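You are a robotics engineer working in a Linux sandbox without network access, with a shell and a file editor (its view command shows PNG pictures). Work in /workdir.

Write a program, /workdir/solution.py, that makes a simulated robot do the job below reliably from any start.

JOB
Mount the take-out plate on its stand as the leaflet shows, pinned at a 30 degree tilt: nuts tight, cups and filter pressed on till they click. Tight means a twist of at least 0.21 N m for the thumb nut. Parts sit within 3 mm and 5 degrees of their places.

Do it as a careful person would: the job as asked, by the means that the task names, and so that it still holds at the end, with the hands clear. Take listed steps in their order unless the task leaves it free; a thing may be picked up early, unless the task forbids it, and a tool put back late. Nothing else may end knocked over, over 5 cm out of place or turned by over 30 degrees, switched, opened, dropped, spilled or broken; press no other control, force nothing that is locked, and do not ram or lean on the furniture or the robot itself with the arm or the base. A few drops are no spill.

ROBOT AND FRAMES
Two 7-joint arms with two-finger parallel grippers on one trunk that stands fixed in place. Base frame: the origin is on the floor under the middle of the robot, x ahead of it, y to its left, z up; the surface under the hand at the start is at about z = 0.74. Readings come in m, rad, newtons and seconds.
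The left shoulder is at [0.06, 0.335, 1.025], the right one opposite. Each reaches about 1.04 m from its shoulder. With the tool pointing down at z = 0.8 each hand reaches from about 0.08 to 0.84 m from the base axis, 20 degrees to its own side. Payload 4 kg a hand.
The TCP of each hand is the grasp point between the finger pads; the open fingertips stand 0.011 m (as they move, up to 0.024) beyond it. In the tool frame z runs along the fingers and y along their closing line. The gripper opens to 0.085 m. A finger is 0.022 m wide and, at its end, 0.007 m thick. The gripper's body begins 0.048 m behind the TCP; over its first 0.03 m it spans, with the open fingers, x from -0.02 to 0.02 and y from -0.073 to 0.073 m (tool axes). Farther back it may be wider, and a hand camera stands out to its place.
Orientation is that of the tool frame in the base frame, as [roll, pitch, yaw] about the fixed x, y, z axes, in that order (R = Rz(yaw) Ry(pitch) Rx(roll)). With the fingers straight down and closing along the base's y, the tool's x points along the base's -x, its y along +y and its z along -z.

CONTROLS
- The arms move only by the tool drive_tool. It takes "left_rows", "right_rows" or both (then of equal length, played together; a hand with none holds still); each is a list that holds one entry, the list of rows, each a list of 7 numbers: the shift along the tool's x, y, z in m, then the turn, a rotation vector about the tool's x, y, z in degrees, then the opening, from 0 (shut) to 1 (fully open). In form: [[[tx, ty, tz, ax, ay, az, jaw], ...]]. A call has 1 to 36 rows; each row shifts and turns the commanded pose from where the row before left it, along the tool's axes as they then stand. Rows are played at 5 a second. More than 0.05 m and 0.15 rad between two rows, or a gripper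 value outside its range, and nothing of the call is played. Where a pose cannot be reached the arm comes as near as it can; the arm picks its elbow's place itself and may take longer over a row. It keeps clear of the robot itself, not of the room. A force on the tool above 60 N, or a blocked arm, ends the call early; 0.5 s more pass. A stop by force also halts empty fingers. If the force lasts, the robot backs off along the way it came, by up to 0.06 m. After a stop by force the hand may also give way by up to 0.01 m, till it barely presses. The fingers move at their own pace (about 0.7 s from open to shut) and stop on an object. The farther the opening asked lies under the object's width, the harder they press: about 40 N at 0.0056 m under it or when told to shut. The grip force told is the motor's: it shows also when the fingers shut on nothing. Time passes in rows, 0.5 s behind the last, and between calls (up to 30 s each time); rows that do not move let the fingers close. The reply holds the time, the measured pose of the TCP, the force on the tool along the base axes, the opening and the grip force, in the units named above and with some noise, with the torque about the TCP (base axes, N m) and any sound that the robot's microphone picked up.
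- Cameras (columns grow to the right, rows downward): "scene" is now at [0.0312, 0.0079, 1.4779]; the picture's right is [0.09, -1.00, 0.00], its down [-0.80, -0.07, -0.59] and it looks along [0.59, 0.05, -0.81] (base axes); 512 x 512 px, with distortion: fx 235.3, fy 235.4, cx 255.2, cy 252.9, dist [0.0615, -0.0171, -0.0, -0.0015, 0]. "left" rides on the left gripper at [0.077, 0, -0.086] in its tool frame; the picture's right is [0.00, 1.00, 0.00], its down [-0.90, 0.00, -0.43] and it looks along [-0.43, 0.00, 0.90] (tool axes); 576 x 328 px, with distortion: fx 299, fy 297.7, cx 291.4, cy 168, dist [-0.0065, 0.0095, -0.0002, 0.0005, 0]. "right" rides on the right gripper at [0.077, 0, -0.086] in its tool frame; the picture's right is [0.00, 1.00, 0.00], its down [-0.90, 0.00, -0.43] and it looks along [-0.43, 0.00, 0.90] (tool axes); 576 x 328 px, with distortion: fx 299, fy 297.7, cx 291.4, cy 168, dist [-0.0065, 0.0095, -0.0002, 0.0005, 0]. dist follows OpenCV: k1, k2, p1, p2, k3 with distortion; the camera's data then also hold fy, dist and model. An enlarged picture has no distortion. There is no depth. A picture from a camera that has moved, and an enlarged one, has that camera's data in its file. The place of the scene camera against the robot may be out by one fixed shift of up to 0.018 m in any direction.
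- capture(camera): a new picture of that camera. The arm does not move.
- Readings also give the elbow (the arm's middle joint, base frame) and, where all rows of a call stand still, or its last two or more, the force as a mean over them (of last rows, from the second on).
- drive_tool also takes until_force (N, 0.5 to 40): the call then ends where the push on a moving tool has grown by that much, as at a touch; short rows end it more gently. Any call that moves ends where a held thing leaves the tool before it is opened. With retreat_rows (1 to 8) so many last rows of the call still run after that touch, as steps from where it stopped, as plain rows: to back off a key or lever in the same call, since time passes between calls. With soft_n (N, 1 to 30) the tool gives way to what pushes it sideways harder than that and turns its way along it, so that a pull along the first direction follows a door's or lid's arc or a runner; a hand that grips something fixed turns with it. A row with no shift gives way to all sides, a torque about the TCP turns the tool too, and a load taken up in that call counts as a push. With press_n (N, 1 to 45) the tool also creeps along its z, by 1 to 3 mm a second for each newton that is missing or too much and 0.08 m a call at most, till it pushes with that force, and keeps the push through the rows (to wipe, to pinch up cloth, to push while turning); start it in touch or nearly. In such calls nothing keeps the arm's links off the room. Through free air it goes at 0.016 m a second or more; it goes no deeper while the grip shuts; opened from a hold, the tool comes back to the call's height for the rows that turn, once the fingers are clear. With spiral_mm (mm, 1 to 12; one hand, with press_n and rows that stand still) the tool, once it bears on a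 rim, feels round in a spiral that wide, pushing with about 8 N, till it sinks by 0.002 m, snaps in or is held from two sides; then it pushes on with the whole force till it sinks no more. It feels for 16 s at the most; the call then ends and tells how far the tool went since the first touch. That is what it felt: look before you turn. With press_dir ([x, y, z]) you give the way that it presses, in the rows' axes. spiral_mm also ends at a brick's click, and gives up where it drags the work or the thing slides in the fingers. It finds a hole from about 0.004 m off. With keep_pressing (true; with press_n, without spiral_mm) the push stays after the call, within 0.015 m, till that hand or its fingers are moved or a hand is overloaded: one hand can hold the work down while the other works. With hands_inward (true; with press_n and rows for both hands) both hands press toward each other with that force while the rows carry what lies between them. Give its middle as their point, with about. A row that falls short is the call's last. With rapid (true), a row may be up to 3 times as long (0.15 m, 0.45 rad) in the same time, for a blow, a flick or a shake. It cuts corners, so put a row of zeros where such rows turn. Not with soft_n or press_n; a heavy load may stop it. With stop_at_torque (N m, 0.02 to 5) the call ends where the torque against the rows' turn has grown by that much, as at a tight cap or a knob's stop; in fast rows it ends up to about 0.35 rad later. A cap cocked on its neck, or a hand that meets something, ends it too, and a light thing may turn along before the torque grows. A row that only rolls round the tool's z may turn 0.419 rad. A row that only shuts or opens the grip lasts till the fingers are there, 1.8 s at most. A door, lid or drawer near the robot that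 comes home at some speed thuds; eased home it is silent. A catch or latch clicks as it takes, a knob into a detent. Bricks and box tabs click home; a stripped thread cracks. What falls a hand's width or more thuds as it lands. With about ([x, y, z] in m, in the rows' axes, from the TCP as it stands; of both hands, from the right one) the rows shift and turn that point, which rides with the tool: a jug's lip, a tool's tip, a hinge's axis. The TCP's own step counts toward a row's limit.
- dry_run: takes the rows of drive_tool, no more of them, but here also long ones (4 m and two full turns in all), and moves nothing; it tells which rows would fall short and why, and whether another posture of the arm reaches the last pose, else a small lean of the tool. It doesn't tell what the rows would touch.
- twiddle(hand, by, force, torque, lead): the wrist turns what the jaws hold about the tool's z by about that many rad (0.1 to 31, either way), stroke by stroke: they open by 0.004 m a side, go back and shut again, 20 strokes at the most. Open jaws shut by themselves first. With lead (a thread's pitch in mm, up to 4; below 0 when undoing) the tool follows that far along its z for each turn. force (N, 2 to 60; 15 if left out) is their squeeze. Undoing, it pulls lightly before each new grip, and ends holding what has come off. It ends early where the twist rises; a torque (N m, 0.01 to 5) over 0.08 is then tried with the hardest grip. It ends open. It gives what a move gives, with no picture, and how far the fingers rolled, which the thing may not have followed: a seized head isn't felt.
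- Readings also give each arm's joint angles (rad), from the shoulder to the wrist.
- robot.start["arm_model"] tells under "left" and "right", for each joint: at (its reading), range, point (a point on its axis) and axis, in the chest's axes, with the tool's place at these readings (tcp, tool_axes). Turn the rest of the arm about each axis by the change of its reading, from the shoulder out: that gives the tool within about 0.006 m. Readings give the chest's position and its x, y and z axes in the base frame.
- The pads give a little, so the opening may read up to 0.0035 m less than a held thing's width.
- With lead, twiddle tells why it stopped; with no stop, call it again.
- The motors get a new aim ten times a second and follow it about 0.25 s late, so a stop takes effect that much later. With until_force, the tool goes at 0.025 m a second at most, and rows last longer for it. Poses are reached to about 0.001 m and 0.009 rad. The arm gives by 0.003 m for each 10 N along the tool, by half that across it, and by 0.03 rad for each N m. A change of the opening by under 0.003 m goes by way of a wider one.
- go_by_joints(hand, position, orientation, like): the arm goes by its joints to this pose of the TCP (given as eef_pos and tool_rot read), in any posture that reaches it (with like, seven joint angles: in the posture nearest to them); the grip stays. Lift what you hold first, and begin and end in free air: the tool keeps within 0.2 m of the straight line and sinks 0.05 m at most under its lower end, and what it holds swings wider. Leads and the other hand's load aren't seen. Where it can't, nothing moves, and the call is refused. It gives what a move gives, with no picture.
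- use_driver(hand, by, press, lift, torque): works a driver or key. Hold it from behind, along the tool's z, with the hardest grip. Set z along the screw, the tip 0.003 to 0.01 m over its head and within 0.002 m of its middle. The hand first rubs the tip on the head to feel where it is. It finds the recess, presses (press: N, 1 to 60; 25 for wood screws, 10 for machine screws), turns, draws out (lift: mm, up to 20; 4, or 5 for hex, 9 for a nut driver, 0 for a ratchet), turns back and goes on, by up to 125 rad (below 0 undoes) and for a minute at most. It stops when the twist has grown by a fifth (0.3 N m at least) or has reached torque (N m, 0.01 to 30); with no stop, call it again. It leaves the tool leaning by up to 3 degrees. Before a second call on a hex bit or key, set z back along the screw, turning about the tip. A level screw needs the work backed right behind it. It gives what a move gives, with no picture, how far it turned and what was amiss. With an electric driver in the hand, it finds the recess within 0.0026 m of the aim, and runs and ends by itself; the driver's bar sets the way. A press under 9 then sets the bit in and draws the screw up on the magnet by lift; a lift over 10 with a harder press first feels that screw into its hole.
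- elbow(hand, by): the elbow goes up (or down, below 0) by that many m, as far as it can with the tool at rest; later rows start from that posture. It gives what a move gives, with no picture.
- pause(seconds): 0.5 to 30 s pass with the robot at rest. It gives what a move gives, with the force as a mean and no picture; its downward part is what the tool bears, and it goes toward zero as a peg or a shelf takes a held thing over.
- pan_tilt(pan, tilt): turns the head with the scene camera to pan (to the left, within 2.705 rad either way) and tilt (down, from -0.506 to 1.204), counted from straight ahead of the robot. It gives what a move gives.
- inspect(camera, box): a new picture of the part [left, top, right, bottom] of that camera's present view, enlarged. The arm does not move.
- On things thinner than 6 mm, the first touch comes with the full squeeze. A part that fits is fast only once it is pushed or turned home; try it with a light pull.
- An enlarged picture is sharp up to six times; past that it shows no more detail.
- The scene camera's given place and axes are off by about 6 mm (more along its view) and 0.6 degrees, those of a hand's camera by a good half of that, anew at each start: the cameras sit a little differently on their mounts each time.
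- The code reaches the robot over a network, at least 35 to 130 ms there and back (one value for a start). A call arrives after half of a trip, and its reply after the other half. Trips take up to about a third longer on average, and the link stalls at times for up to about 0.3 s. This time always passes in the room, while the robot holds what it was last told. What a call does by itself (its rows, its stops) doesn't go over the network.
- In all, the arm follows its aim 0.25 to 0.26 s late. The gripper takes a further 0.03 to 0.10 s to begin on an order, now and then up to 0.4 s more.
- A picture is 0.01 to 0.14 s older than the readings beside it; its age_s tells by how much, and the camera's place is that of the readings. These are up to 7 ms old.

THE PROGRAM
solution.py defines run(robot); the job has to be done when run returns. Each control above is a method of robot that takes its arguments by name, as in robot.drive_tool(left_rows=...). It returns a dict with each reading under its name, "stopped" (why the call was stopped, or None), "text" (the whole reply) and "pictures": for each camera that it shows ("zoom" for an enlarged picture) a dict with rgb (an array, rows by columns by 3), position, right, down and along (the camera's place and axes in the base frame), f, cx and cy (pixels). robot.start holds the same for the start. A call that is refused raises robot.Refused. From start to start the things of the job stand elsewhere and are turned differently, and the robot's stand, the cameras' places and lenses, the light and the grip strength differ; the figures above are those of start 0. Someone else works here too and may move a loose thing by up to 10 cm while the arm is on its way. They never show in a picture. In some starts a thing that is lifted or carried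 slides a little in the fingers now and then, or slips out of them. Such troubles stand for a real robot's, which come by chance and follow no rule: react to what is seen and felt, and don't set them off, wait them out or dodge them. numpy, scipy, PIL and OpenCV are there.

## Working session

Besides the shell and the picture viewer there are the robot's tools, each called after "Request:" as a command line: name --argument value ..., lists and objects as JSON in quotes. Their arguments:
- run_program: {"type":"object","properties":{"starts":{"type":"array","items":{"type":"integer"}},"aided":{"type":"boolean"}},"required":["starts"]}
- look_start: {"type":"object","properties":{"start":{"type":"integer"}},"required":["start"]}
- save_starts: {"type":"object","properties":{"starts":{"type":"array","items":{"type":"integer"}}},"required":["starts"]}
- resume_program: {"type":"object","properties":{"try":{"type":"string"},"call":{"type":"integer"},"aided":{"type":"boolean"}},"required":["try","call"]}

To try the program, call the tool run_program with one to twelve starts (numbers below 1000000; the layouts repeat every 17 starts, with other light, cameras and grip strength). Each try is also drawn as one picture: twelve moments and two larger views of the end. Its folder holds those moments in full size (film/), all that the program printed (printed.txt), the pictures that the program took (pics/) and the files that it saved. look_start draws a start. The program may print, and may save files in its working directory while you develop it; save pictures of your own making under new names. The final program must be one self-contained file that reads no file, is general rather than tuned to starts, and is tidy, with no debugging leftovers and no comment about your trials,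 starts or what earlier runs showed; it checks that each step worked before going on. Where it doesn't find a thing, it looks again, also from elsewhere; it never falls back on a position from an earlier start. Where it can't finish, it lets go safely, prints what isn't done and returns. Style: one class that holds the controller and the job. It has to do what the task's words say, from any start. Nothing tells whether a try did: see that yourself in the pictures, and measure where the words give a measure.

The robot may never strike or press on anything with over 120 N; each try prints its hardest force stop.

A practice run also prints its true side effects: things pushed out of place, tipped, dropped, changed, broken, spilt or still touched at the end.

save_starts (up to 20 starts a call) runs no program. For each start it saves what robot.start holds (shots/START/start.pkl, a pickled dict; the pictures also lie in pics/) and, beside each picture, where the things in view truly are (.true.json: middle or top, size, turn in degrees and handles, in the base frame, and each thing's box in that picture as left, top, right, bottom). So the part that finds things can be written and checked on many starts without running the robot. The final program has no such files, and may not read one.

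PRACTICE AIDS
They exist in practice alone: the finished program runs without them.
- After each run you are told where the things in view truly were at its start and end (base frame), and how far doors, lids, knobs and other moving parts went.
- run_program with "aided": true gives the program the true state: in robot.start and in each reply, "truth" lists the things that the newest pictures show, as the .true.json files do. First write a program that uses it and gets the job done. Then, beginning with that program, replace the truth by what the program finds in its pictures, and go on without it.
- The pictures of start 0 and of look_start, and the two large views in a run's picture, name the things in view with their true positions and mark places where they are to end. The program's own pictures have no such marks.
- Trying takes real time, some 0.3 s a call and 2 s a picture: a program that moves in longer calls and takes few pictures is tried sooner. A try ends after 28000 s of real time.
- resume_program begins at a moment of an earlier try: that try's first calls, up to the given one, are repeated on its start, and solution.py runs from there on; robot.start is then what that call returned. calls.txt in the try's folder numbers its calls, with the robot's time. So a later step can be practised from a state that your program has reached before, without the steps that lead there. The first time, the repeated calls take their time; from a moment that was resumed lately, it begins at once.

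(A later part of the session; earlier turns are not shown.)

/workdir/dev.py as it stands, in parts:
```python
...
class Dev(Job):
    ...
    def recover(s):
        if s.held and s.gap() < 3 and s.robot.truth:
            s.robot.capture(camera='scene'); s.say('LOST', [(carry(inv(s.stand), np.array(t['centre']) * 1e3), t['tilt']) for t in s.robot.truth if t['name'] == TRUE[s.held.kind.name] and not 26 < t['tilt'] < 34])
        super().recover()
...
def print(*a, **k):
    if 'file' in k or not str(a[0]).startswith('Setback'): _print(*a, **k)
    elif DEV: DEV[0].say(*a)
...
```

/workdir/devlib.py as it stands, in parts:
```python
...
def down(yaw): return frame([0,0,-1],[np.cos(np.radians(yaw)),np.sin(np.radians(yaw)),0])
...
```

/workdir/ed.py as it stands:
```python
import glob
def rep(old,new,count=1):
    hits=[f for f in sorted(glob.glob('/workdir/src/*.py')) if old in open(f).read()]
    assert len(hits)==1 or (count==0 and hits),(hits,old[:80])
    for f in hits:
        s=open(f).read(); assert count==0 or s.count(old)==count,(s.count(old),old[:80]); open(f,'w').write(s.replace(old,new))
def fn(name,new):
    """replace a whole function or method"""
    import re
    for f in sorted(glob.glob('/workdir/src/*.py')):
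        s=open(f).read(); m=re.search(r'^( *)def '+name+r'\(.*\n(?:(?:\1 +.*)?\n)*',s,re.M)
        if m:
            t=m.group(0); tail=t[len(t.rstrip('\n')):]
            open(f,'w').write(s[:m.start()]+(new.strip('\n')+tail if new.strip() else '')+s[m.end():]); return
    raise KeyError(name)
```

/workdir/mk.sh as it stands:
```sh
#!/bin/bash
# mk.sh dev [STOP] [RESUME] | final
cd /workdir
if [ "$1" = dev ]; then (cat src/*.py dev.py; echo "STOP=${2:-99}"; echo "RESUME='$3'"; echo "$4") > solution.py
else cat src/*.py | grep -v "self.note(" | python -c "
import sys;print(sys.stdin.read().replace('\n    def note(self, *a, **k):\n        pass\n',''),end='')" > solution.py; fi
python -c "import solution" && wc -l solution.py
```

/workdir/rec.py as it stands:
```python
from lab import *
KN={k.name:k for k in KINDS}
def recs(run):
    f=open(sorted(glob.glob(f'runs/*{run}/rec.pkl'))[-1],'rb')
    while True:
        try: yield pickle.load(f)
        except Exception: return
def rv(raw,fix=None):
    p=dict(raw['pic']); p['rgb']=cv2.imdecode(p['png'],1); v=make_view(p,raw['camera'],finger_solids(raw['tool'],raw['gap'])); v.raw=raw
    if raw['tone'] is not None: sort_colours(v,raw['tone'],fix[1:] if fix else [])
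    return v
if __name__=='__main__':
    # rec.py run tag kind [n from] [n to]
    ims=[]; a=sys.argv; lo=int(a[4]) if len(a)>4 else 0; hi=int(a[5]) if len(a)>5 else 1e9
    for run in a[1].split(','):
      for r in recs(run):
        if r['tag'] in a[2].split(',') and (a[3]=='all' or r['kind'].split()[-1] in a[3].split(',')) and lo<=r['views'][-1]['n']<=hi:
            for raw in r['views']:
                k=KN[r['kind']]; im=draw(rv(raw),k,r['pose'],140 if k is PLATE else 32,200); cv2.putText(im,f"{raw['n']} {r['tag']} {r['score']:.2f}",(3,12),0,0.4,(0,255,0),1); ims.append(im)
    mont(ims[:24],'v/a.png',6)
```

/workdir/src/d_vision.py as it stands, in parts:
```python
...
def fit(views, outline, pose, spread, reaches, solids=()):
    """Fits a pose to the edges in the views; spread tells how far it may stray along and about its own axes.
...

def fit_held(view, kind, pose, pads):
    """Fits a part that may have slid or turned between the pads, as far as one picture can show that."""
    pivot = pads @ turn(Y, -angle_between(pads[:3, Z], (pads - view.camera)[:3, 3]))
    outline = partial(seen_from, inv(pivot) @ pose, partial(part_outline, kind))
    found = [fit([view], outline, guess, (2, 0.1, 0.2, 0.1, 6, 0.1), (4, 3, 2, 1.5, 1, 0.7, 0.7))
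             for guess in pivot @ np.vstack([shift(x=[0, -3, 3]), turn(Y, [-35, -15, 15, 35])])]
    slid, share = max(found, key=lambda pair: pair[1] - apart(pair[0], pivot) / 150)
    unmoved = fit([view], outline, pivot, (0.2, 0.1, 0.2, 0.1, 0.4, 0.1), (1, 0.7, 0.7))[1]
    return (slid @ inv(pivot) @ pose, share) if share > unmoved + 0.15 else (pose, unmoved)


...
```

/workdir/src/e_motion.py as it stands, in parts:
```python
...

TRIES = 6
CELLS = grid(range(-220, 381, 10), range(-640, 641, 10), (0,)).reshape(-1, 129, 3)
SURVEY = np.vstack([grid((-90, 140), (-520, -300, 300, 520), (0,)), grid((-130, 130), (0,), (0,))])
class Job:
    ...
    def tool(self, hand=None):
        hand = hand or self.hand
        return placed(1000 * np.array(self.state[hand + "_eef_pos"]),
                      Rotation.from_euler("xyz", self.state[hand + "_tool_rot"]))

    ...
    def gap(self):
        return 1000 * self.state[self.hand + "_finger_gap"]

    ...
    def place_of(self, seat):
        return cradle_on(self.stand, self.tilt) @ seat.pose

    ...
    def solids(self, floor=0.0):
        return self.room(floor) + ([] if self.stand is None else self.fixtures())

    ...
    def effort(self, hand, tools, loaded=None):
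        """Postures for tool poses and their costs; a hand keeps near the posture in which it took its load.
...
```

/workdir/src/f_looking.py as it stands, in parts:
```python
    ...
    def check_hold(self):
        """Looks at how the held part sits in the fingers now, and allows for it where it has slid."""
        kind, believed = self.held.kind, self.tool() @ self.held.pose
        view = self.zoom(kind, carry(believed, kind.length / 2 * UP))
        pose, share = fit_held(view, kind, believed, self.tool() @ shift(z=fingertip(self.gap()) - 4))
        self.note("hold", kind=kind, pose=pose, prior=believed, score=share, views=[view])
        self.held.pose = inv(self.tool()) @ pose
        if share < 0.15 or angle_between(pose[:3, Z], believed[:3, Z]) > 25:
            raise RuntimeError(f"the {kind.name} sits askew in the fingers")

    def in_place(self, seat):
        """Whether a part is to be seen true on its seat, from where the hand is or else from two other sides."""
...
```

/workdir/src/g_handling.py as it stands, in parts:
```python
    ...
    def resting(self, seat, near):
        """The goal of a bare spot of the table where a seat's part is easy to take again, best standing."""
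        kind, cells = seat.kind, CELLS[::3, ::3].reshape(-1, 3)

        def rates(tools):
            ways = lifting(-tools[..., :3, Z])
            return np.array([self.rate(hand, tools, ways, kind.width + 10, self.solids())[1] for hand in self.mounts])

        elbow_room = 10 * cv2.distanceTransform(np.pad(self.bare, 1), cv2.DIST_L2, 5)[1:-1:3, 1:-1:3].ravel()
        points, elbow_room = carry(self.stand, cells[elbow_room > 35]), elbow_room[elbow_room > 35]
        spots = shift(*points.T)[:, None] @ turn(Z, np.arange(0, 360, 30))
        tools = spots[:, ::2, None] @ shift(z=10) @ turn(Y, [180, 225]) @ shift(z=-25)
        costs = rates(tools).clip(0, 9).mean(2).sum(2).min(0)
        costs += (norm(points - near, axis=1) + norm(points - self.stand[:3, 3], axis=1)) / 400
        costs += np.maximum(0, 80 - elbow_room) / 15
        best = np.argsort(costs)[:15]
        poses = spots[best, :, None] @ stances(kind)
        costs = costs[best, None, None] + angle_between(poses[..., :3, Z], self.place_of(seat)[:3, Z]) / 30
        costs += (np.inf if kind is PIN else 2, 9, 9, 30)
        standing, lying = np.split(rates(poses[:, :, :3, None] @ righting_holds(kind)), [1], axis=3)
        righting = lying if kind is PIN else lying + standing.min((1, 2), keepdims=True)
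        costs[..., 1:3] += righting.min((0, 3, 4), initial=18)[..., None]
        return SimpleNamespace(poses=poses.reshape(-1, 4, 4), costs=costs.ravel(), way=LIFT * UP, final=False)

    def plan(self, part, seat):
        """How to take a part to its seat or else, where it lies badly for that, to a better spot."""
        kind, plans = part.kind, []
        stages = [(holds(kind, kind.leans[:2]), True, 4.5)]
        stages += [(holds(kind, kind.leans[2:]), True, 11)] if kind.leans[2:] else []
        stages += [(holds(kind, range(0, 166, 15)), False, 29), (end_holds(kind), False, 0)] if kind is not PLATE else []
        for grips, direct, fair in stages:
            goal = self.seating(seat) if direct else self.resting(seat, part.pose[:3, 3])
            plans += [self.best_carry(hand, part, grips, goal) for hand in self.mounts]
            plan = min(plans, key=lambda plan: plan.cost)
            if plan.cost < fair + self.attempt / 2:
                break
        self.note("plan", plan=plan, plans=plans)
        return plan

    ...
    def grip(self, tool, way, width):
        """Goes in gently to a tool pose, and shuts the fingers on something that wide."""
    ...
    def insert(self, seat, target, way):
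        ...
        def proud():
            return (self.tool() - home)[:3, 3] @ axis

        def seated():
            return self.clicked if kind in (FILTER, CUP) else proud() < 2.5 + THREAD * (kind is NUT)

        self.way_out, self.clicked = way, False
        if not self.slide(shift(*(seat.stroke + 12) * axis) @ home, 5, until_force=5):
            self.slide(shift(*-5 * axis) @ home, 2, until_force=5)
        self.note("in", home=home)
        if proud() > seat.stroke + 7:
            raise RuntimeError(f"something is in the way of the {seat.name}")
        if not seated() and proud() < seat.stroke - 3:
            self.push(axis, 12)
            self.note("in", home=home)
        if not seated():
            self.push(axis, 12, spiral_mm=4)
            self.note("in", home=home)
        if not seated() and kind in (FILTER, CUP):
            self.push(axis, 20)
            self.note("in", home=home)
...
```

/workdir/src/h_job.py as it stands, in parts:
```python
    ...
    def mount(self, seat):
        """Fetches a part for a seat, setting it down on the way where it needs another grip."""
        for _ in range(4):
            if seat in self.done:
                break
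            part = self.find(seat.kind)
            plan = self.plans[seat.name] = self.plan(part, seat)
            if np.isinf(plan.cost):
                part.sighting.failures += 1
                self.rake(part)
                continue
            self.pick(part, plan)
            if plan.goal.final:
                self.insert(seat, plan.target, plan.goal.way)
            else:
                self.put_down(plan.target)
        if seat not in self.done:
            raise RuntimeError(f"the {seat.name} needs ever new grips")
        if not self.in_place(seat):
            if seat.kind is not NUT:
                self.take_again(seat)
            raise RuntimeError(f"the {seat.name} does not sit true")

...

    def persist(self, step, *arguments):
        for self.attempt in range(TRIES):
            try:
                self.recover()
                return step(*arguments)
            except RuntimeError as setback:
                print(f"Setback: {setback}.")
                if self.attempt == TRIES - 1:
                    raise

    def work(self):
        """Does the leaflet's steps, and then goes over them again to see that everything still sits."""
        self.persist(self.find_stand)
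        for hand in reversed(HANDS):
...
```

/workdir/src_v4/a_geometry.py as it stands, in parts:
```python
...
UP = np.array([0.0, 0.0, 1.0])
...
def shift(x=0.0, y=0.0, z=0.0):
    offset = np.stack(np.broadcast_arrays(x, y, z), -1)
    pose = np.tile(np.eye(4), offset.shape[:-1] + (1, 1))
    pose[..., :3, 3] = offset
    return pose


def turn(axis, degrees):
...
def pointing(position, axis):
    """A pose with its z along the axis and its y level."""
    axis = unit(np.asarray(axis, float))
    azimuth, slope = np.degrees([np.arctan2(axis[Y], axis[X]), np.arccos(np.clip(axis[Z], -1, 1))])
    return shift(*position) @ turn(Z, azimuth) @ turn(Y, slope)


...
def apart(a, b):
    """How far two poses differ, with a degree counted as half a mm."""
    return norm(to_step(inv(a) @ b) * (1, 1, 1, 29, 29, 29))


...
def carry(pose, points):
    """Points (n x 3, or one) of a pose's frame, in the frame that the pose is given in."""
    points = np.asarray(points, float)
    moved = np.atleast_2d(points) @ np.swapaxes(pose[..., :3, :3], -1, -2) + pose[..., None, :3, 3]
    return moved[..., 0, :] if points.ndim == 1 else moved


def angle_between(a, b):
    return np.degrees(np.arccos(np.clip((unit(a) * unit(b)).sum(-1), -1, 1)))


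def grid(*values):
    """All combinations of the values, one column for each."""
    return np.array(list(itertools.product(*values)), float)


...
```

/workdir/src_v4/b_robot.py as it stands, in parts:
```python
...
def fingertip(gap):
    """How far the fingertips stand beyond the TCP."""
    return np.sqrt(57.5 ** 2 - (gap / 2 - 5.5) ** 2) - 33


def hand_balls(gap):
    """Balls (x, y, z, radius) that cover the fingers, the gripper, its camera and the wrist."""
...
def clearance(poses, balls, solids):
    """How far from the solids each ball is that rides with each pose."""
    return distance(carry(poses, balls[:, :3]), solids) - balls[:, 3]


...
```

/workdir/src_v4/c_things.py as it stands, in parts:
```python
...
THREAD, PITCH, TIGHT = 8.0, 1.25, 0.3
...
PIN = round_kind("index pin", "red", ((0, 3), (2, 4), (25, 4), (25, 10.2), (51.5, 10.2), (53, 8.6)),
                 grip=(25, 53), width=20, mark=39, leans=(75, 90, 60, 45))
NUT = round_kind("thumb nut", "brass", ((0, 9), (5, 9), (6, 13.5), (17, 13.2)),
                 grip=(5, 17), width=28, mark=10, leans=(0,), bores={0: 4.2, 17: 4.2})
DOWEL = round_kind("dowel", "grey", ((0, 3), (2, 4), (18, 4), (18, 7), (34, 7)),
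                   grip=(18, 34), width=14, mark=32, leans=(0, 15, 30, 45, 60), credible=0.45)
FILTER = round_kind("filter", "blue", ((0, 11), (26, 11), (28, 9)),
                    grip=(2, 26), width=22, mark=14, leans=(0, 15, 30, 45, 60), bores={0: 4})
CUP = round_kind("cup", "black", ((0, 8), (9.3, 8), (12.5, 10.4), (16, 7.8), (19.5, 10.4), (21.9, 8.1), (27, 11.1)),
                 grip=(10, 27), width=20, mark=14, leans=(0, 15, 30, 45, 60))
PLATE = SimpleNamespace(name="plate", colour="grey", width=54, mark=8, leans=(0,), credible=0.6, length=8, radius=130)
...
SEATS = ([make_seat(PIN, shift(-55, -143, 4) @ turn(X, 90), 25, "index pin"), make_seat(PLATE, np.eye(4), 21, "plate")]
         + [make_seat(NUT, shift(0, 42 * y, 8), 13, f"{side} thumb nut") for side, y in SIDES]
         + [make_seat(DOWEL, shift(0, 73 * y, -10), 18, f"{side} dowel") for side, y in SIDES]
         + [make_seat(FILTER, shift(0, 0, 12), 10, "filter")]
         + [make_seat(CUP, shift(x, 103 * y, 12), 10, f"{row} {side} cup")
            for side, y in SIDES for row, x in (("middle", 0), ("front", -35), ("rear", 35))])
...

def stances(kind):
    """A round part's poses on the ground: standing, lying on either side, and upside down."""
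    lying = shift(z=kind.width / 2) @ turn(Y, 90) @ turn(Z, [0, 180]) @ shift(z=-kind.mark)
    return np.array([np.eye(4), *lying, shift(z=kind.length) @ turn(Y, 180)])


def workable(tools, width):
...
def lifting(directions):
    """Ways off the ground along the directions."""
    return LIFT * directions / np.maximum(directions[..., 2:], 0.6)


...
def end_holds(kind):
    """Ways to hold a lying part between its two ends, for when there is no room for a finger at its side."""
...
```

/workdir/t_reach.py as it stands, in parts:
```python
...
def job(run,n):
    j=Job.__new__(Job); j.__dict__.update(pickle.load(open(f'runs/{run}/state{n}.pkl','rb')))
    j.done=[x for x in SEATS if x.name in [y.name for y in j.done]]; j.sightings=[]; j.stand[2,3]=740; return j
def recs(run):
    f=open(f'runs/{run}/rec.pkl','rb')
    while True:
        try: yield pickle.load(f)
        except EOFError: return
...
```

```bash
cd /workdir && cp -r src src_v5 && cat t_hold2.py; echo -----; cat t_reach.py; echo -----; cat t_chain.py; echo ----; cat an.sh lg.sh; ls runs | tail -14
```

```text
from rec import *
from multiprocessing import Pool
cv2.setNumThreads(1); np.set_printoptions(precision=1)
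R=[r for r in pickle.load(open('ho.pkl','rb')) if r['first']]
def new(view, kind, pose, pads):
    outline = partial(seen_from, inv(pads) @ pose, partial(part_outline, kind))
    found = [fit([view], outline, guess, (0.2, 0.1, 3, 0.1, 6, 0.1), (4, 3, 2, 1.5, 1, 0.7, 0.7))
             for guess in pads @ np.vstack([shift(z=[0, 3, 7]), turn(Y, [-35, -15, 15, 35])])]
    slid, share = max(found, key=lambda pair: pair[1] - apart(pair[0], pads) / 150)
    unmoved = fit([view], outline, pads, (0.2, 0.1, 0.2, 0.1, 0.4, 0.1), (1, 0.7, 0.7))[1]
    return (slid @ inv(pads) @ pose, share) if share > unmoved + 0.15 else (pose, unmoved),(round(share,2),round(unmoved,2))
def one(r):
    k=KN[r['kind']]; raw=r['views'][0]; T=raw['tool']; v=rv(raw); mid=(0,0,11 if k is PLATE else k.length/2); t=np.array(r['true']['centre'])*1e3
    pads=T@shift(z=fingertip(raw['gap'])-4); g=-(r['T0'][2,:3]+T[2,:3])
    a=fit_held(v,k,r['prior'],pads)[0]; (b,sh),q=new(v,k,r['prior'],pads@turn(Y,np.degrees(np.arctan2(g[0],g[2]))))
    E=[(t-carry(p,mid))@T[:3,:3] for p in (r['prior'],a,b)]
    return r['run'],raw['n'],k.name,*[e[[0,2]] for e in E],[round(angle_between(p[:3,2],UP)) for p in (r['prior'],a,b)],r['true']['tilt'],round(angle_between(b[:3,2],r['prior'][:3,2])),np.array(q)*100
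with Pool(2) as p:
    for x in p.imap(one,R):
        if 2<max(norm(e) for e in x[3:6])<30 or x[8]>2: print(*x,flush=True)
-----
import glob,pickle,time,sys
exec(''.join(open(f).read() for f in sorted(glob.glob('src/*.py'))))
np.set_printoptions(precision=1,suppress=True,linewidth=170)
def job(run,n):
    j=Job.__new__(Job); j.__dict__.update(pickle.load(open(f'runs/{run}/state{n}.pkl','rb')))
    j.done=[x for x in SEATS if x.name in [y.name for y in j.done]]; j.sightings=[]; j.stand[2,3]=740; return j
def recs(run):
    f=open(f'runs/{run}/rec.pkl','rb')
    while True:
        try: yield pickle.load(f)
        except EOFError: return
if __name__=='__main__':
    j=job('018_start51',18)
    r=[r for r in recs('018_start51') if r['tag']=='examine' and r['views'][-1]['n']==657][0]
    P=r['pose']; print(inv(j.stand)@P, carry(inv(j.stand),j.leaflet[:3,3]))
    for grips in (holds(CUP,range(0,166,15)),end_holds(CUP)):
        tools=(P@turn(Z,[0,180])@grips.poses[:,None]).reshape(-1,4,4)
        balls=hand_balls(grips.width+10)*(1,1,1,1.1); S=j.solids()
        k=(clearance(tools,balls,S[:1]).min(-1)>1.2)&(angle_between(tools[:,:3,2],-UP)<65)
        tools=tools[k]; ways=lifting(-tools[:,:3,2]); 
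        path = shift(*np.moveaxis(np.multiply.outer([0, 0.3, 1], ways), -1, 0)) @ tools
        c=clearance(path,balls,S); e=j.effort('left',tools)[1]; e0=postures(j.arms['left'],tools,j.angles('left'),0)[1]
        for i in np.argsort(-c.min((0,2)))[:40:3]:
            T=inv(j.stand)@tools[i]; print(T[:3,2],T[:3,0],c[:,i].min(-1),balls[c[:,i].min(0).argmin()],e[i].round(1),e0[i].round(1))
        print()
-----
import glob,pickle,time,sys
exec(''.join(open(f).read() for f in sorted(glob.glob((sys.argv[3] if len(sys.argv)>3 else 'src')+'/*.py'))))
np.set_printoptions(precision=0,suppress=True,linewidth=170)
def job(run,n):
    j=Job.__new__(Job); j.__dict__.update(pickle.load(open(f'runs/{run}/state{n}.pkl','rb')))
    j.done=[x for x in SEATS if x.name in [y.name for y in j.done]]; j.sightings=[]; j.stand[2,3]=740; return j
rng=np.random.default_rng(1); tot=[]
for run in sys.argv[1].split(','):
    for t in range(int(sys.argv[2])):
        k=[0,2,4,6,7,11][t%6]; seat=SEATS[k]; kind=seat.kind; j=job(run,20); j.done=SEATS[:k]
        while True:
            p=np.array([rng.uniform(-190,200),rng.uniform(-400,400),0]); i=np.round((p[:2]+(220,640))/10).astype(int)
            if j.bare[i[0]-1:i[0]+2,i[1]-1:i[1]+2].all(): break
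        down=t%12>=7 and t%2
        pose=j.stand@shift(*p)@(shift(z=kind.length)@turn(Y,180) if down else turn(Z,rng.uniform(0,360))@shift(z=kind.width/2)@turn(Y,90)@shift(z=-kind.mark))
        out=[]; t0=time.time()
        for n in range(8):
            j.attempt=n//4
            part=SimpleNamespace(kind=kind,pose=pointing(pose[:3,3],pose[:3,2]),frames=[],sighting=SimpleNamespace(point=pose[:3,3],failures=0))
            crowding=lambda views,points: np.zeros(points.shape[:-1])
            try: P=j.plan(part,seat)
            except RuntimeError: out.append('NONE'); n=9; break
            out.append(f"{P.cost:.0f}"+('' if P.goal.final else f"{carry(inv(j.stand),P.target[:3,3])[:2]}{'U' if P.target[2,2]>.5 else 'L'}"))
            if P.goal.final: break
            pose=P.target
        tot.append(n)
        if n>1+down: print(run,kind.name,'down' if down else '',p[:2],*out,f'{time.time()-t0:.0f}s',flush=True)
print(np.bincount(tot))
----
#!/bin/bash
# an.sh 017 : compact summary
cd /workdir
python - "$@" <<'P'
import sys,glob,re,numpy as np
for f in sorted(glob.glob(f'runs/{sys.argv[1]}*/log.txt'),key=lambda f:int(re.search(r'start(\d+)',f)[1])):
    print('==',f[5:-8],open(f[:-7]+'printed.txt').read().strip()[-150:].replace('\n',' | ')); step=''; P=[]
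    for l in open(f):
        l=re.sub(r' +',' ',l.strip()).replace('[ ','[').replace(' ]',']').replace('np.float64',''); w=l.split(' ')
        if len(w)<3: continue
        g=lambda k: np.array(re.search(k+r' \[([^\]]*)\]',l)[1].split(),float)
        show=w[2] in('Setback:','FINAL','CRASH','END','LOST') and 'slipped' not in l
        if w[2]=='!': l=l.split('] ')[0]+']'; show=True
        if w[2]=='STEP': step=w[4]
        if w[2]=='tilt': P.append(re.search(r'\(([\d.-]+)',l)[1])
        if w[2]=='in' and step=='press_pin': P.append(str(g('in')[[0,2]]))
        if w[2]=='END': l+=' '+' '.join(P)
        if ' err ' in l and w[2] in('hold','again'):
            dt=abs(float(re.search(r' tilt (\S+)',l)[1])-float(re.search(r'truetilt (\S+)',l)[1]))
            show=np.linalg.norm(g(' err'))>2.6 or dt>4 or np.linalg.norm(g('priorerr'))>2.6
        if show: print(' ',l[:200])
P
#!/bin/bash
# lg.sh run from to [all]
f=$(ls -d /workdir/runs/*$1 | tail -1)/log.txt
awk -v a=$2 -v b=$3 '{n=substr($1,2)+0} n>=a && n<=b' $f | if [ -z "$4" ]; then grep -v "s   \. "; else cat; fi | sed -e "s/.\(left\|right\) joints allow[^]]*].//" -e "s/.stops so far: [0-9]*.//" -e 's/the force on the tool changed.*/FORCE/' -e 's/; the commanded pose.*//' -e 's/  */ /g' -e 's/\[ /[/g' -e 's/ \]/]/g' -e 's/np.float64//g' -e 's/ (\(left\|right\) hand)//' | cut -c1-190
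026_start27
026_start31
027_start102
027_start104
027_start105
027_start106
027_start107
027_start109
027_start111
027_start113
027_start114
027_start115
027_start117
027_start118
```

```bash
cd /workdir && cat > p1.py <<'E'
from ed import *
fn('fit_held','''
def fit_held(view, kind, pose, pads):
    """Fits a part that may have turned between the pads, or slid along their z, the way that its weight pulls."""
    outline = partial(seen_from, inv(pads) @ pose, partial(part_outline, kind))
    found = [fit([view], outline, guess, (0.2, 0.1, 3, 0.1, 6, 0.1), (4, 3, 2, 1.5, 1, 0.7, 0.7))
             for guess in pads @ np.vstack([shift(z=[0, 3, 7]), turn(Y, [-35, -15, 15, 35])])]
    slid, share = max(found, key=lambda pair: pair[1] - apart(pair[0], pads) / 150)
    unmoved = fit([view], outline, pads, (0.2, 0.1, 0.2, 0.1, 0.4, 0.1), (1, 0.7, 0.7))[1]
    return (slid @ inv(pads) @ pose, share) if share > unmoved + 0.15 else (pose, unmoved)
''')
rep('''        pose, share = fit_held(view, kind, believed, self.tool() @ shift(z=fingertip(self.gap()) - 4))
''','''        x, _, z = -(self.tool() + self.held.origin @ inv(self.held.pose))[Z, :3]
        pads = self.tool() @ shift(z=fingertip(self.gap()) - 4) @ turn(Y, np.degrees(np.arctan2(x, z)))
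        pose, share = fit_held(view, kind, believed, pads)
''')
rep('TRIES = 6\n','TRIES = 12\n')
fn('persist','''
    def persist(self, step, *arguments):
        """Tries a step till it works, in ever bolder ways and then once more from the start."""
        for count in range(TRIES):
            self.attempt = count % 6 + count // 6
            try:
                self.recover()
                return step(*arguments)
            except RuntimeError as setback:
                print(f"Setback: {setback}.")
                if count == TRIES - 1:
                    raise
''')
rep('''        """Fetches a part for a seat, setting it down on the way where it needs another grip."""
''','''        """Fetches a part for a seat, setting it down on the way where it needs another grip."""
        slipped_here = self.attempt and seat not in self.done and norm((self.tool() - self.place_of(seat))[:3, 3]) < 160
        if slipped_here and seat.kind in (PLATE, DOWEL) and self.in_place(seat):
            self.done.append(seat)
''')
E
python p1.py && ./lg.sh 027_start107 0 2000 | head -60; python rec.py 027_start109 examine cup 380 390
```

```text
#0 0s STEP 1 find_stand [] real 0 cpu 0
#5 11s stand [535.1 484.2 740. 0. 0. 45.7] [] 0
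#5 11s STEP 2 calibrate ['right'] real 9 cpu 1
#15 42s stand [530.1 459.8 740. 0. 0. 45.] [array([530., 460., 835.])] 30
#15 42s STEP 3 calibrate ['left'] real 33 cpu 3
#25 85s stand [530.1 459.7 740. 0. 0. 45.2] [array([530., 460., 835.])] 48
#25 85s STEP 4 tilt_cradle [] real 66 cpu 4
#38 110s tilt {'tilt': (30.13), 'share': (0.4)} [30.2]
#38 110s STEP 5 mount ['index pin'] real 85 cpu 5
#44 123s examine index pin S [-33.1 -213.8 10.] tilt 90.0 score 0.85 err [0.5 -0.5 0.] truetilt 90 
#44 123s plan left final [inf 3.2] lean 75 part in tool [-40.7 0. 30.4]
#47 131s again index pin S [-33.7 -213.3 10.] tilt 90.0 score 1.07 moved [-0. -0. -0.8 -0.4 0. 0.] err [-0.3 -0.6 0.] truetilt 90 priorerr [0.5 -0.5 0.] 
#53 140s hold index pin S [-48.6 -240. 67.7] tilt 90.1 score 0.62 moved [-0. -0. 0. -0. -0. -0.] err [0.1 -0.1 0.3] truetilt 90 priorerr [0.1 -0.1 0.3] 
#55 147s in [-0.9 0.4 -0.5 -0.1 0.3 0.1] 
#58 149s seated index pin S [-48.6 -170.9 67.2] tilt 90.8 score 0.50 moved [-0.5 0.3 1.4 0.3 -1.1 -0.] err [1.1 -1.3 0.1] truetilt 93 priorerr [0.8 0.4 0.5] ((0.23), (1.7))
#58 149s STEP 6 press_home ['index pin', 8] real 118 cpu 8
#63 160s in [-1.8 -0.2 -0.6 0.2 0.7 0.1] 
#64 162s STEP 7 mount ['plate'] real 126 cpu 8
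#72 177s examine plate S [-158.3 365.2 22.] tilt 0.1 score 0.76 err [-0.5 -0.1 -1.] truetilt 0 
#72 177s plan left final [inf 4.1] lean 0 part in tool [0. -0. 20.3]
#75 181s again plate S [-158.3 365.8 22.] tilt 0.2 score 1.02 moved [0.2 0.6 -0. 0.1 0. 0.] err [-0.9 0.3 -1.] truetilt 0 priorerr [-0.5 -0.1 -1.] 
#81 196s hold plate S [-36.6 -1.1 158.6] tilt 31.2 score 0.35 moved [-0. 1.1 0.6 8.5 0. -0.] err [0.2 0.1 -5.4] truetilt 30 priorerr [-0.4 0.1 -4.9] 
#83 202s in [0.6 0.3 -5.6 0. 0. 0.] 
#84 204s in [0.6 0.1 -5.5 0.1 0.1 -0.1] 
#85 221s in [0.4 -0.1 -3.5 2.5 1.9 0.1] 
#85 221s Setback: the plate did not go home.
#88 229s hold plate S [-155.9 363.5 79.3] tilt 6.8 score 0.45 moved [-0. 0.7 0.2 6.9 0. -0.2] err [1.1 0.4 -3.2] truetilt 2 priorerr [0.5 0.3 -3.2] 
#97 252s examine plate S [-155.7 363.8 22.1] tilt 0.4 score 0.77 err [0.4 -0.3 -0.8] truetilt 0 
#97 252s plan left final [inf 4.2] lean 0 part in tool [0. -0. 20.3]
#100 264s again plate S [-156.2 363.8 22.1] tilt 0.5 score 1.01 moved [-0.5 0.2 -0. 0.1 0. 0.] err [0. -0.6 -0.9] truetilt 0 priorerr [0.4 -0.3 -0.8] 
#106 278s hold plate S [-37.3 -0.9 157.] tilt 30.1 score 0.34 moved [-0. -0.3 -0.5 3.7 -0. 0.1] err [1.4 0.5 -6.1] truetilt 30 priorerr [0.4 0.5 -6.6] 
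#107 281s ! drive_tool the plate slipped out of the fingers S [-26. 1.1 139.6] [-0.4 0.4 -0.5 2.2 1.4 0.5 -0.4] [] [] None
#107 281s Setback: the plate slipped out of the fingers.
#108 281s LOST []
#133 335s Setback: no loose plate is to be seen.
#156 378s Setback: no loose plate is to be seen.
#179 447s Setback: no loose plate is to be seen.
#201 487s Setback: no loose plate is to be seen.
#201 487s STEP 8 park [] real 409 cpu 24
#203 491s FINAL 29.8 pin 0.7/92 pla 1.6/30 nut 355.6/0 nut 277.3/0 dow 230.1/0 dow 162.5/0 fil 429.7/0 cup 137.3/0 cup 118.5/0 cup 161.6/0 cup 309.5/0 cup 301.6/0 cup 321.0/0
#203 491s END real 412 cpu 24
```

View /workdir/v/a.png

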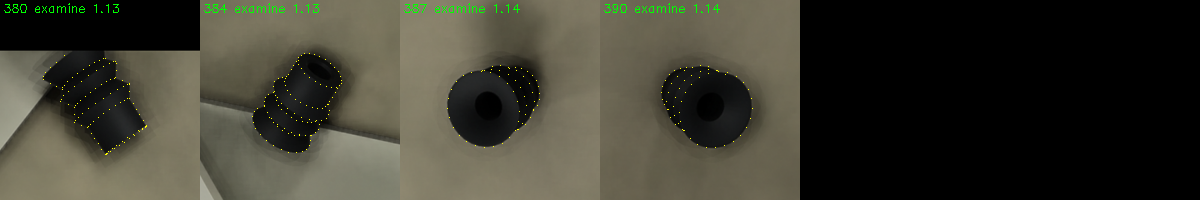

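```bash
cd /workdir && cat > p2.py <<'E'
from ed import *
fn('holds','''
def holds(kind, leans, shank=False):
    """Ways to hold a part, or only its shank: the tool's poses in its frame, their leans from its axis, and their costs."""
    if kind is PLATE:
        poses = shift(z=fingertip(kind.width) + np.array([0, 2.5])) @ turn(Z, 90) @ turn(Y, 180)
        return SimpleNamespace(poses=poses, leans=np.zeros(2), costs=np.array([0, 4]), width=kind.width)
    span, width = ((0, kind.grip[0]), 2 * kind.profile[1][1]) if shank else (kind.grip, kind.width)
    lean, bite, aside = grid(np.unique(np.outer(leans, (-1, 1))), range(-4, 9, 2), range(-9, 10, 3)).T
    poses = shift(z=np.mean(span)) @ turn(Y, 180 - lean) @ shift(aside, 0, bite - fingertip(width))

    def clasped(heights):
        x, _, z = np.moveaxis(carry(inv(poses), np.linspace(*heights, 20)[:, None] * UP), -1, 0)
        return np.clip(np.minimum(11 - abs(x), fingertip(width) - z) / 6, 0, 1).mean(1) * np.ptp(heights)

    costs = np.maximum(min(np.ptp(span), 18) - 3 - clasped(span), 0) / 3 + 1.5 * np.maximum(6 - clasped(span), 0)
    costs += abs(aside) / 9 + abs(abs(lean) - kind.leans[0]) / 20
    keep = (clasped(span) > 3) & ((lean != 0) | (aside == 0)) & (clasped(kind.grip) * shank == 0)
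    return SimpleNamespace(poses=poses[keep], leans=lean[keep], costs=costs[keep], width=width)
''')
rep('''        stages += [(holds(kind, range(0, 166, 15)), False, 29), (end_holds(kind), False, 0)] if kind is not PLATE else []
''','''        stages += [(holds(kind, range(0, 166, 15)), False, 29)] if kind is not PLATE else []
        stages += [(holds(kind, range(90, 166, 15), shank=True), False, 29)] if kind in (PIN, DOWEL, CUP) else []
        stages += [(end_holds(kind), False, 0)] if kind is not PLATE else []
''')
E
python p2.py && cat > t_r4.py <<'E'
from t_reach import *
from rec import rv
j=job('027_start109',16)
r=[r for r in recs('027_start109') if r['tag']=='examine' and r['views'][-1]['n']==384][0]
P=r['pose']; print(inv(j.leaflet)@P, carry(inv(j.stand),j.leaflet[:3,3]))
for grips in (holds(CUP,range(0,166,15)),holds(CUP,range(90,166,15),True),end_holds(CUP)):
    tools=(P@turn(Z,[0,180])@grips.poses[:,None]).reshape(-1,4,4)
    balls=hand_balls(grips.width+10)*(1,1,1,1.1); S=j.solids()
    k=(clearance(tools,balls,S[:1]).min(-1)>1.2)&(angle_between(tools[:,:3,2],-UP)<65)
    tools=tools[k]; ways=lifting(-tools[:,:3,2]); print(len(k),k.sum())
    path = shift(*np.moveaxis(np.multiply.outer([0, 0.3, 1], ways), -1, 0)) @ tools
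    c=clearance(path,balls,S); e=np.minimum(j.effort('left',tools)[1],j.effort('right',tools)[1])
    for i in np.argsort(-c.min((0,2)))[:6]:
        T=inv(j.leaflet)@tools[i]; print(T[:3,2],T[:3,0],c[:,i].min(-1),balls[c[:,i].min(0).argmin()],e[i].round(1))
import t_reach
t_reach.crowding=lambda views,points: np.zeros(points.shape[:-1])
p=j.plan(SimpleNamespace(kind=CUP,pose=P,frames=[],sighting=SimpleNamespace(point=P[:3,3])),SEATS[7]); print(p.cost,p.width)
E
python t_r4.py; for k in DOWEL CUP PIN; do python -c "
from t_reach import *
h=holds($k,range(90,166,15),True); print(len(h.costs), [(l,round(h.costs[h.leans==l].min(),1)) for l in np.unique(h.leans).tolist() if l>0])"; done
```

```text
[[ -0.     0.98  -0.22  38.64]
 [ -0.01  -0.22  -0.98 241.18]
 [ -1.     0.     0.01  10.01]
 [  0.     0.     0.     1.  ]] [153.33 -73.97   0.  ]
1372 244
[-0.06 -0.26 -0.96] [-0.21 -0.94  0.26] [-3.88  0.94 12.18] [ 11.   -22.    23.71   0.  ] 0.5
[-0.06 -0.26 -0.96] [ 0.21  0.94 -0.26] [-3.88  0.94 12.18] [-11.    22.    23.71   0.  ] 0.5
[-0.06 -0.26 -0.96] [ 0.21  0.94 -0.26] [-4.4   0.42 11.66] [-11.    22.    23.71   0.  ] 0.5
[-0.06 -0.26 -0.96] [-0.21 -0.94  0.26] [-4.4   0.42 11.66] [ 11.   -22.    23.71   0.  ] 0.5
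[-0.19 -0.85 -0.5 ] [-0.11 -0.48  0.87] [-4.74 16.69 51.34] [ 11.   -22.    23.71   0.  ] 0.7
[-0.11 -0.49 -0.86] [ 0.19  0.84 -0.5 ] [-5.55  4.73 28.72] [-11.    22.    23.71   0.  ] 0.5
196 25
[-0.19 -0.85 -0.5 ] [-0.11 -0.48  0.87] [ 2.3  17.15 51.81] [-11.    20.    24.01   0.  ] 0.7
[-0.11 -0.49 -0.86] [-0.19 -0.84  0.5 ] [ 1.93 12.21 36.2 ] [ 11.   -20.    24.01   0.  ] 0.5
[-0.11 -0.49 -0.86] [ 0.19  0.84 -0.5 ] [ 1.93 12.21 36.2 ] [-11.    20.    24.01   0.  ] 0.5
[-0.11 -0.49 -0.86] [-0.19 -0.84  0.5 ] [ 1.6  14.49 38.73] [-11.    20.    24.01   0.  ] 0.5
[-0.11 -0.49 -0.86] [ 0.19  0.84 -0.5 ] [ 1.6  14.74 38.73] [ 11.   -20.    24.01   0.  ] 0.5
[-0.19 -0.85 -0.5 ] [-0.11 -0.48  0.87] [ 1.31 16.16 50.82] [-11.    20.    24.01   0.  ] 0.7
324 80
[-0.   -0.01 -1.  ] [-0.98  0.22 -0.  ] [-25.51 -22.6   -7.53] [ -38.     0.  -102.    27.5] 1.0
[-0.   -0.01 -1.  ] [-0.98  0.22 -0.  ] [-25.53 -23.54  -8.46] [ -38.     0.  -102.    27.5] 1.0
[-0.   -0.01 -1.  ] [-0.98  0.22 -0.  ] [-25.54 -24.77  -9.87] [ -38.     0.  -102.    27.5] 1.0
[ 0.49 -0.11 -0.87] [ 0.85 -0.18  0.5 ] [-26.75 -23.49 -18.66] [ 8.   29.5  15.01  3.85] 0.6
[ 0.49 -0.11 -0.87] [ 0.85 -0.18  0.5 ] [-26.98 -25.22 -18.26] [ 8.   29.5  15.01  3.85] 0.6
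[-0.   -0.01 -1.  ] [-0.98  0.22 -0.  ] [-27.03 -26.93 -12.27] [ -38.     0.  -102.    27.5] 1.1
37.35193475565325 16
272 [(90.0, np.float64(5.3)), (105.0, np.float64(6.0)), (120.0, np.float64(7.7)), (135.0, np.float64(7.5)), (150.0, np.float64(8.4)), (165.0, np.float64(8.6))]
98 [(90.0, np.float64(5.2)), (105.0, np.float64(10.2)), (120.0, np.float64(11.1)), (135.0, np.float64(11.4)), (150.0, np.float64(7.8)), (165.0, np.float64(8.6))]
366 [(90.0, np.float64(0.8)), (105.0, np.float64(1.5)), (120.0, np.float64(2.4)), (135.0, np.float64(3.0)), (150.0, np.float64(3.8)), (165.0, np.float64(4.5))]
```

```bash
cd /workdir && cat > t_chain2.py <<'E'
from t_reach import *
import t_reach
t_reach.crowding=lambda views,points: np.zeros(points.shape[:-1])
rng=np.random.default_rng(1); tot=[]
for run in sys.argv[1].split(','):
    for t in range(int(sys.argv[2])):
        k=[4,0,2,4,6,7][t%6]; seat=SEATS[k]; kind=seat.kind; j=job(run,20); j.done=SEATS[:k]
        while True:
            p=np.array([rng.uniform(-190,200),rng.uniform(-400,400),0]); i=np.round((p[:2]+(220,640))/10).astype(int)
            if j.bare[i[0]-1:i[0]+2,i[1]-1:i[1]+2].all(): break
        pose=j.stand@shift(*p)@shift(z=kind.length)@turn(Y,180)
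        out=[]; t0=time.time()
        for n in range(8):
            j.attempt=n//4
            part=SimpleNamespace(kind=kind,pose=pointing(pose[:3,3],pose[:3,2]),frames=[],sighting=SimpleNamespace(point=pose[:3,3],failures=0))
            P=j.plan(part,seat)
            if np.isinf(P.cost): out.append('NONE'); n=9; break
            out.append(f"{P.cost:.0f}/w{P.width}/l{angle_between(P.grip[:3,2],-UP):.0f}"+('' if P.goal.final else f"{carry(inv(j.stand),P.target[:3,3])[:2]}{'U' if P.target[2,2]>.5 else 'L' if P.target[2,2]>-.5 else 'D'}"))
            if P.goal.final: break
            pose=P.target
        tot.append(n)
        print(kind.name,p[:2],*out,f'{time.time()-t0:.0f}s',flush=True)
print(np.bincount(tot))
E
python t_chain2.py 027_start102 12 > f1.txt & python t_chain2.py 027_start104 12 > f2.txt; wait; cat f1.txt f2.txt
```

```text
dowel [-133.8  358.9] 51/w8/l135[ 20. 500.]D 50/w8/l135[ 20. 500.]D 50/w8/l135[ 20. 500.]D 50/w8/l135[ 20. 500.]D 51/w8/l150[ 20. 500.]D 51/w8/l135[ 20. 500.]D 51/w8/l165[ 20. 500.]D 51/w8/l135[ 20. 500.]D 71s
index pin [132.8 -72.6] 26/w20/l135[-129.9 -421. ]L 3/w20/l75 5s
thumb nut [  24.3 -378. ] 36/w28/l120[ -31.4 -345. ]L 15/w28/l30[ -40. -340.]U 2/w28/l0 8s
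dowel [103.9  30.5] 52/w8/l135[ -40. -340.]D 50/w8/l135[ -40. -340.]D 50/w8/l135[ -40. -340.]D 50/w8/l135[ -40. -340.]D 51/w8/l150[ -40. -340.]D 51/w8/l150[ -40. -340.]D 50/w8/l135[ -40. -340.]D 50/w8/l135[ -40. -340.]D 73s
filter [-61.4 230.7] 33/w22/l120[ 27.  487.9]L 8/w22/l30 10s
cup [-137.7  -77.5] 36/w16/l120[ -27.9 -347. ]L 8/w20/l45 13s
dowel [-110.7 -190.1] 51/w8/l135[ -40. -340.]D 50/w8/l135[ -40. -340.]D 50/w8/l135[ -40. -340.]D 50/w8/l135[ -40. -340.]D 51/w8/l150[ -40. -340.]D 51/w8/l135[ -40. -340.]D 51/w8/l135[ -40. -340.]D 51/w8/l135[ -40. -340.]D 73s
index pin [ 102.6 -175.7] 26/w20/l135[  20.1 -451. ]L 3/w20/l75 4s
thumb nut [185.  179.8] 37/w28/l120[ 25.  491.3]L 16/w28/l30[ 20. 500.]U 2/w28/l0 8s
dowel [-127.3  375.9] 51/w8/l135[ 20. 500.]D 50/w8/l135[ 20. 500.]D 50/w8/l135[ 20. 500.]D 50/w8/l135[ 20. 500.]D 51/w8/l135[ 20. 500.]D 51/w8/l135[ 20. 500.]D 51/w8/l135[ 20. 500.]D 51/w8/l150[ 20. 500.]D 71s
filter [  11.3 -307.3] 32/w22/l120[ -27.9 -347. ]L 7/w22/l30 5s
cup [ 53.2 221.3] 36/w16/l135[ 27.  487.9]L 9/w20/l30 5s
[0 6 2 0 0 0 0 4]
dowel [132.8 -72.6] 51/w8/l135[-130. -370.]D 49/w8/l135[-130. -370.]D 49/w8/l135[-130. -370.]D 49/w8/l135[-130. -370.]D 50/w8/l135[-130. -370.]D 50/w8/l135[-130. -400.]D 50/w8/l135[-130. -370.]D 50/w8/l135[-130. -370.]D 67s
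index pin [  24.3 -378. ] 25/w20/l135[  30.1 -482.3]L 3/w20/l75 4s
thumb nut [103.9  30.5] 37/w28/l120[-122.9 -392.9]L 15/w28/l30[-130. -400.]U 3/w28/l0 8s
dowel [-137.7  -77.5] 51/w8/l135[-130. -370.]D 49/w8/l135[-130. -370.]D 49/w8/l135[-130. -370.]D 49/w8/l135[-130. -370.]D 50/w8/l135[-130. -430.]D 50/w8/l135[-130. -430.]D 50/w8/l135[-130. -460.]D 50/w8/l135[-130. -400.]D 67s
filter [-110.7 -190.1] 32/w22/l120[-120.1 -420.1]L 8/w22/l45 8s
cup [ 102.6 -175.7] 35/w16/l120[  33.5 -516.4]L 9/w20/l60 10s
dowel [185.  179.8] 52/w8/l135[-130. -370.]D 49/w8/l135[-130. -370.]D 49/w8/l135[-130. -370.]D 49/w8/l135[-130. -370.]D 50/w8/l135[-130. -370.]D 50/w8/l135[-130. -400.]D 50/w8/l135[-130. -370.]D 50/w8/l135[-130. -370.]D 66s
index pin [  11.3 -307.3] 26/w20/l135[  30.1 -482.3]L 3/w20/l75 4s
thumb nut [-174.6   22.9] 37/w28/l120[-122.9 -392.9]L 15/w28/l30[-130. -400.]U 3/w28/l0 9s
dowel [ -10.9 -350.1] 50/w8/l135[-130. -400.]D 49/w8/l135[-130. -400.]D 49/w8/l135[-130. -400.]D 49/w8/l135[-130. -400.]D 50/w8/l135[-130. -400.]D 50/w8/l135[-130. -400.]D 50/w8/l135[-130. -370.]D 50/w8/l135[-130. -370.]D 69s
filter [  41.2 -191.9] 32/w22/l120[   3.5 -546.4]L 8/w22/l45 9s
cup [137.6   7.6] 36/w16/l150[  -0.1 -540.1]L 8/w20/l45 10s
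[0 6 2 0 0 0 0 4]
```

```bash
cd /workdir && cat > p3.py <<'E'
from ed import *
fn('stances','''
def stances(kind):
    """A round part's poses on the ground: standing, lying on either side, the same with room for a fingertip, upside down."""
    lying = shift(z=kind.width / 2) @ turn(Y, 90) @ turn(Z, [0, 180]) @ shift(z=-kind.mark)
    return np.array([np.eye(4), *lying, *shift(z=8) @ lying, shift(z=kind.length) @ turn(Y, 180)])
''')
rep("else 2, 9, 9, 30)","else 2, 9, 9, 16, 16, 36)")
rep("costs[..., 1:3] += righting","costs[..., 1:5] += righting")
E
python p3.py; python t_chain2.py 027_start102 12 > f1.txt & python t_chain2.py 027_start104 12 > f2.txt; wait; cat f1.txt f2.txt | grep -v "pin\|filter"
```

```text
dowel [-133.8  358.9] 39/w8/l120[ 35.9 472.3]L 10/w14/l30 12s
thumb nut [  24.3 -378. ] 36/w28/l120[ -31.4 -345. ]L 15/w28/l30[ -40. -340.]U 2/w28/l0 11s
dowel [103.9  30.5] 39/w8/l120[ -12.3 -356.1]L 10/w14/l30 12s
cup [-137.7  -77.5] 36/w16/l120[ -27.9 -347. ]L 8/w20/l45 16s
dowel [-110.7 -190.1] 38/w8/l120[ -12.3 -356.1]L 10/w14/l30 13s
thumb nut [185.  179.8] 37/w28/l120[ 25.  491.3]L 16/w28/l30[ 20. 500.]U 2/w28/l0 10s
dowel [-127.3  375.9] 39/w8/l135[ 35.9 472.3]L 10/w14/l30 12s
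cup [ 53.2 221.3] 36/w16/l135[ 27.  487.9]L 9/w20/l30 6s
[ 0 10  2]
dowel [132.8 -72.6] 38/w8/l120[  42.6 -497.4]L 11/w14/l30 10s
thumb nut [103.9  30.5] 37/w28/l120[-122.9 -392.9]L 15/w28/l30[-130. -400.]U 3/w28/l0 11s
dowel [-137.7  -77.5] 38/w8/l135[-107.4 -377.4]L 11/w14/l30 11s
cup [ 102.6 -175.7] 35/w16/l120[  33.5 -516.4]L 9/w20/l60 12s
dowel [185.  179.8] 39/w8/l135[-107.4 -377.4]L 11/w14/l30 10s
thumb nut [-174.6   22.9] 37/w28/l120[-122.9 -392.9]L 15/w28/l30[-130. -400.]U 3/w28/l0 11s
dowel [ -10.9 -350.1] 38/w8/l135[-107.4 -407.4]L 11/w14/l30 10s
cup [137.6   7.6] 36/w16/l150[  -0.1 -540.1]L 8/w20/l45 12s
[ 0 10  2]
```

```bash
cd /workdir && cat > p4.py <<'E'
from ed import *
rep('''        def seated():
            return self.clicked if kind in (FILTER, CUP) else proud() < 2.5 + THREAD * (kind is NUT)
''','''        def seated(slack=7.5):
            return self.clicked if kind in (FILTER, CUP) else proud() < (THREAD + 2.5 if kind is NUT else slack)
''')
rep("if not seated() and proud() < seat.stroke - 3:","if not seated(slack=2.5) and proud() < seat.stroke - 3:")
E
python p4.py; ./mk.sh dev
```

```text
1758 solution.py
```

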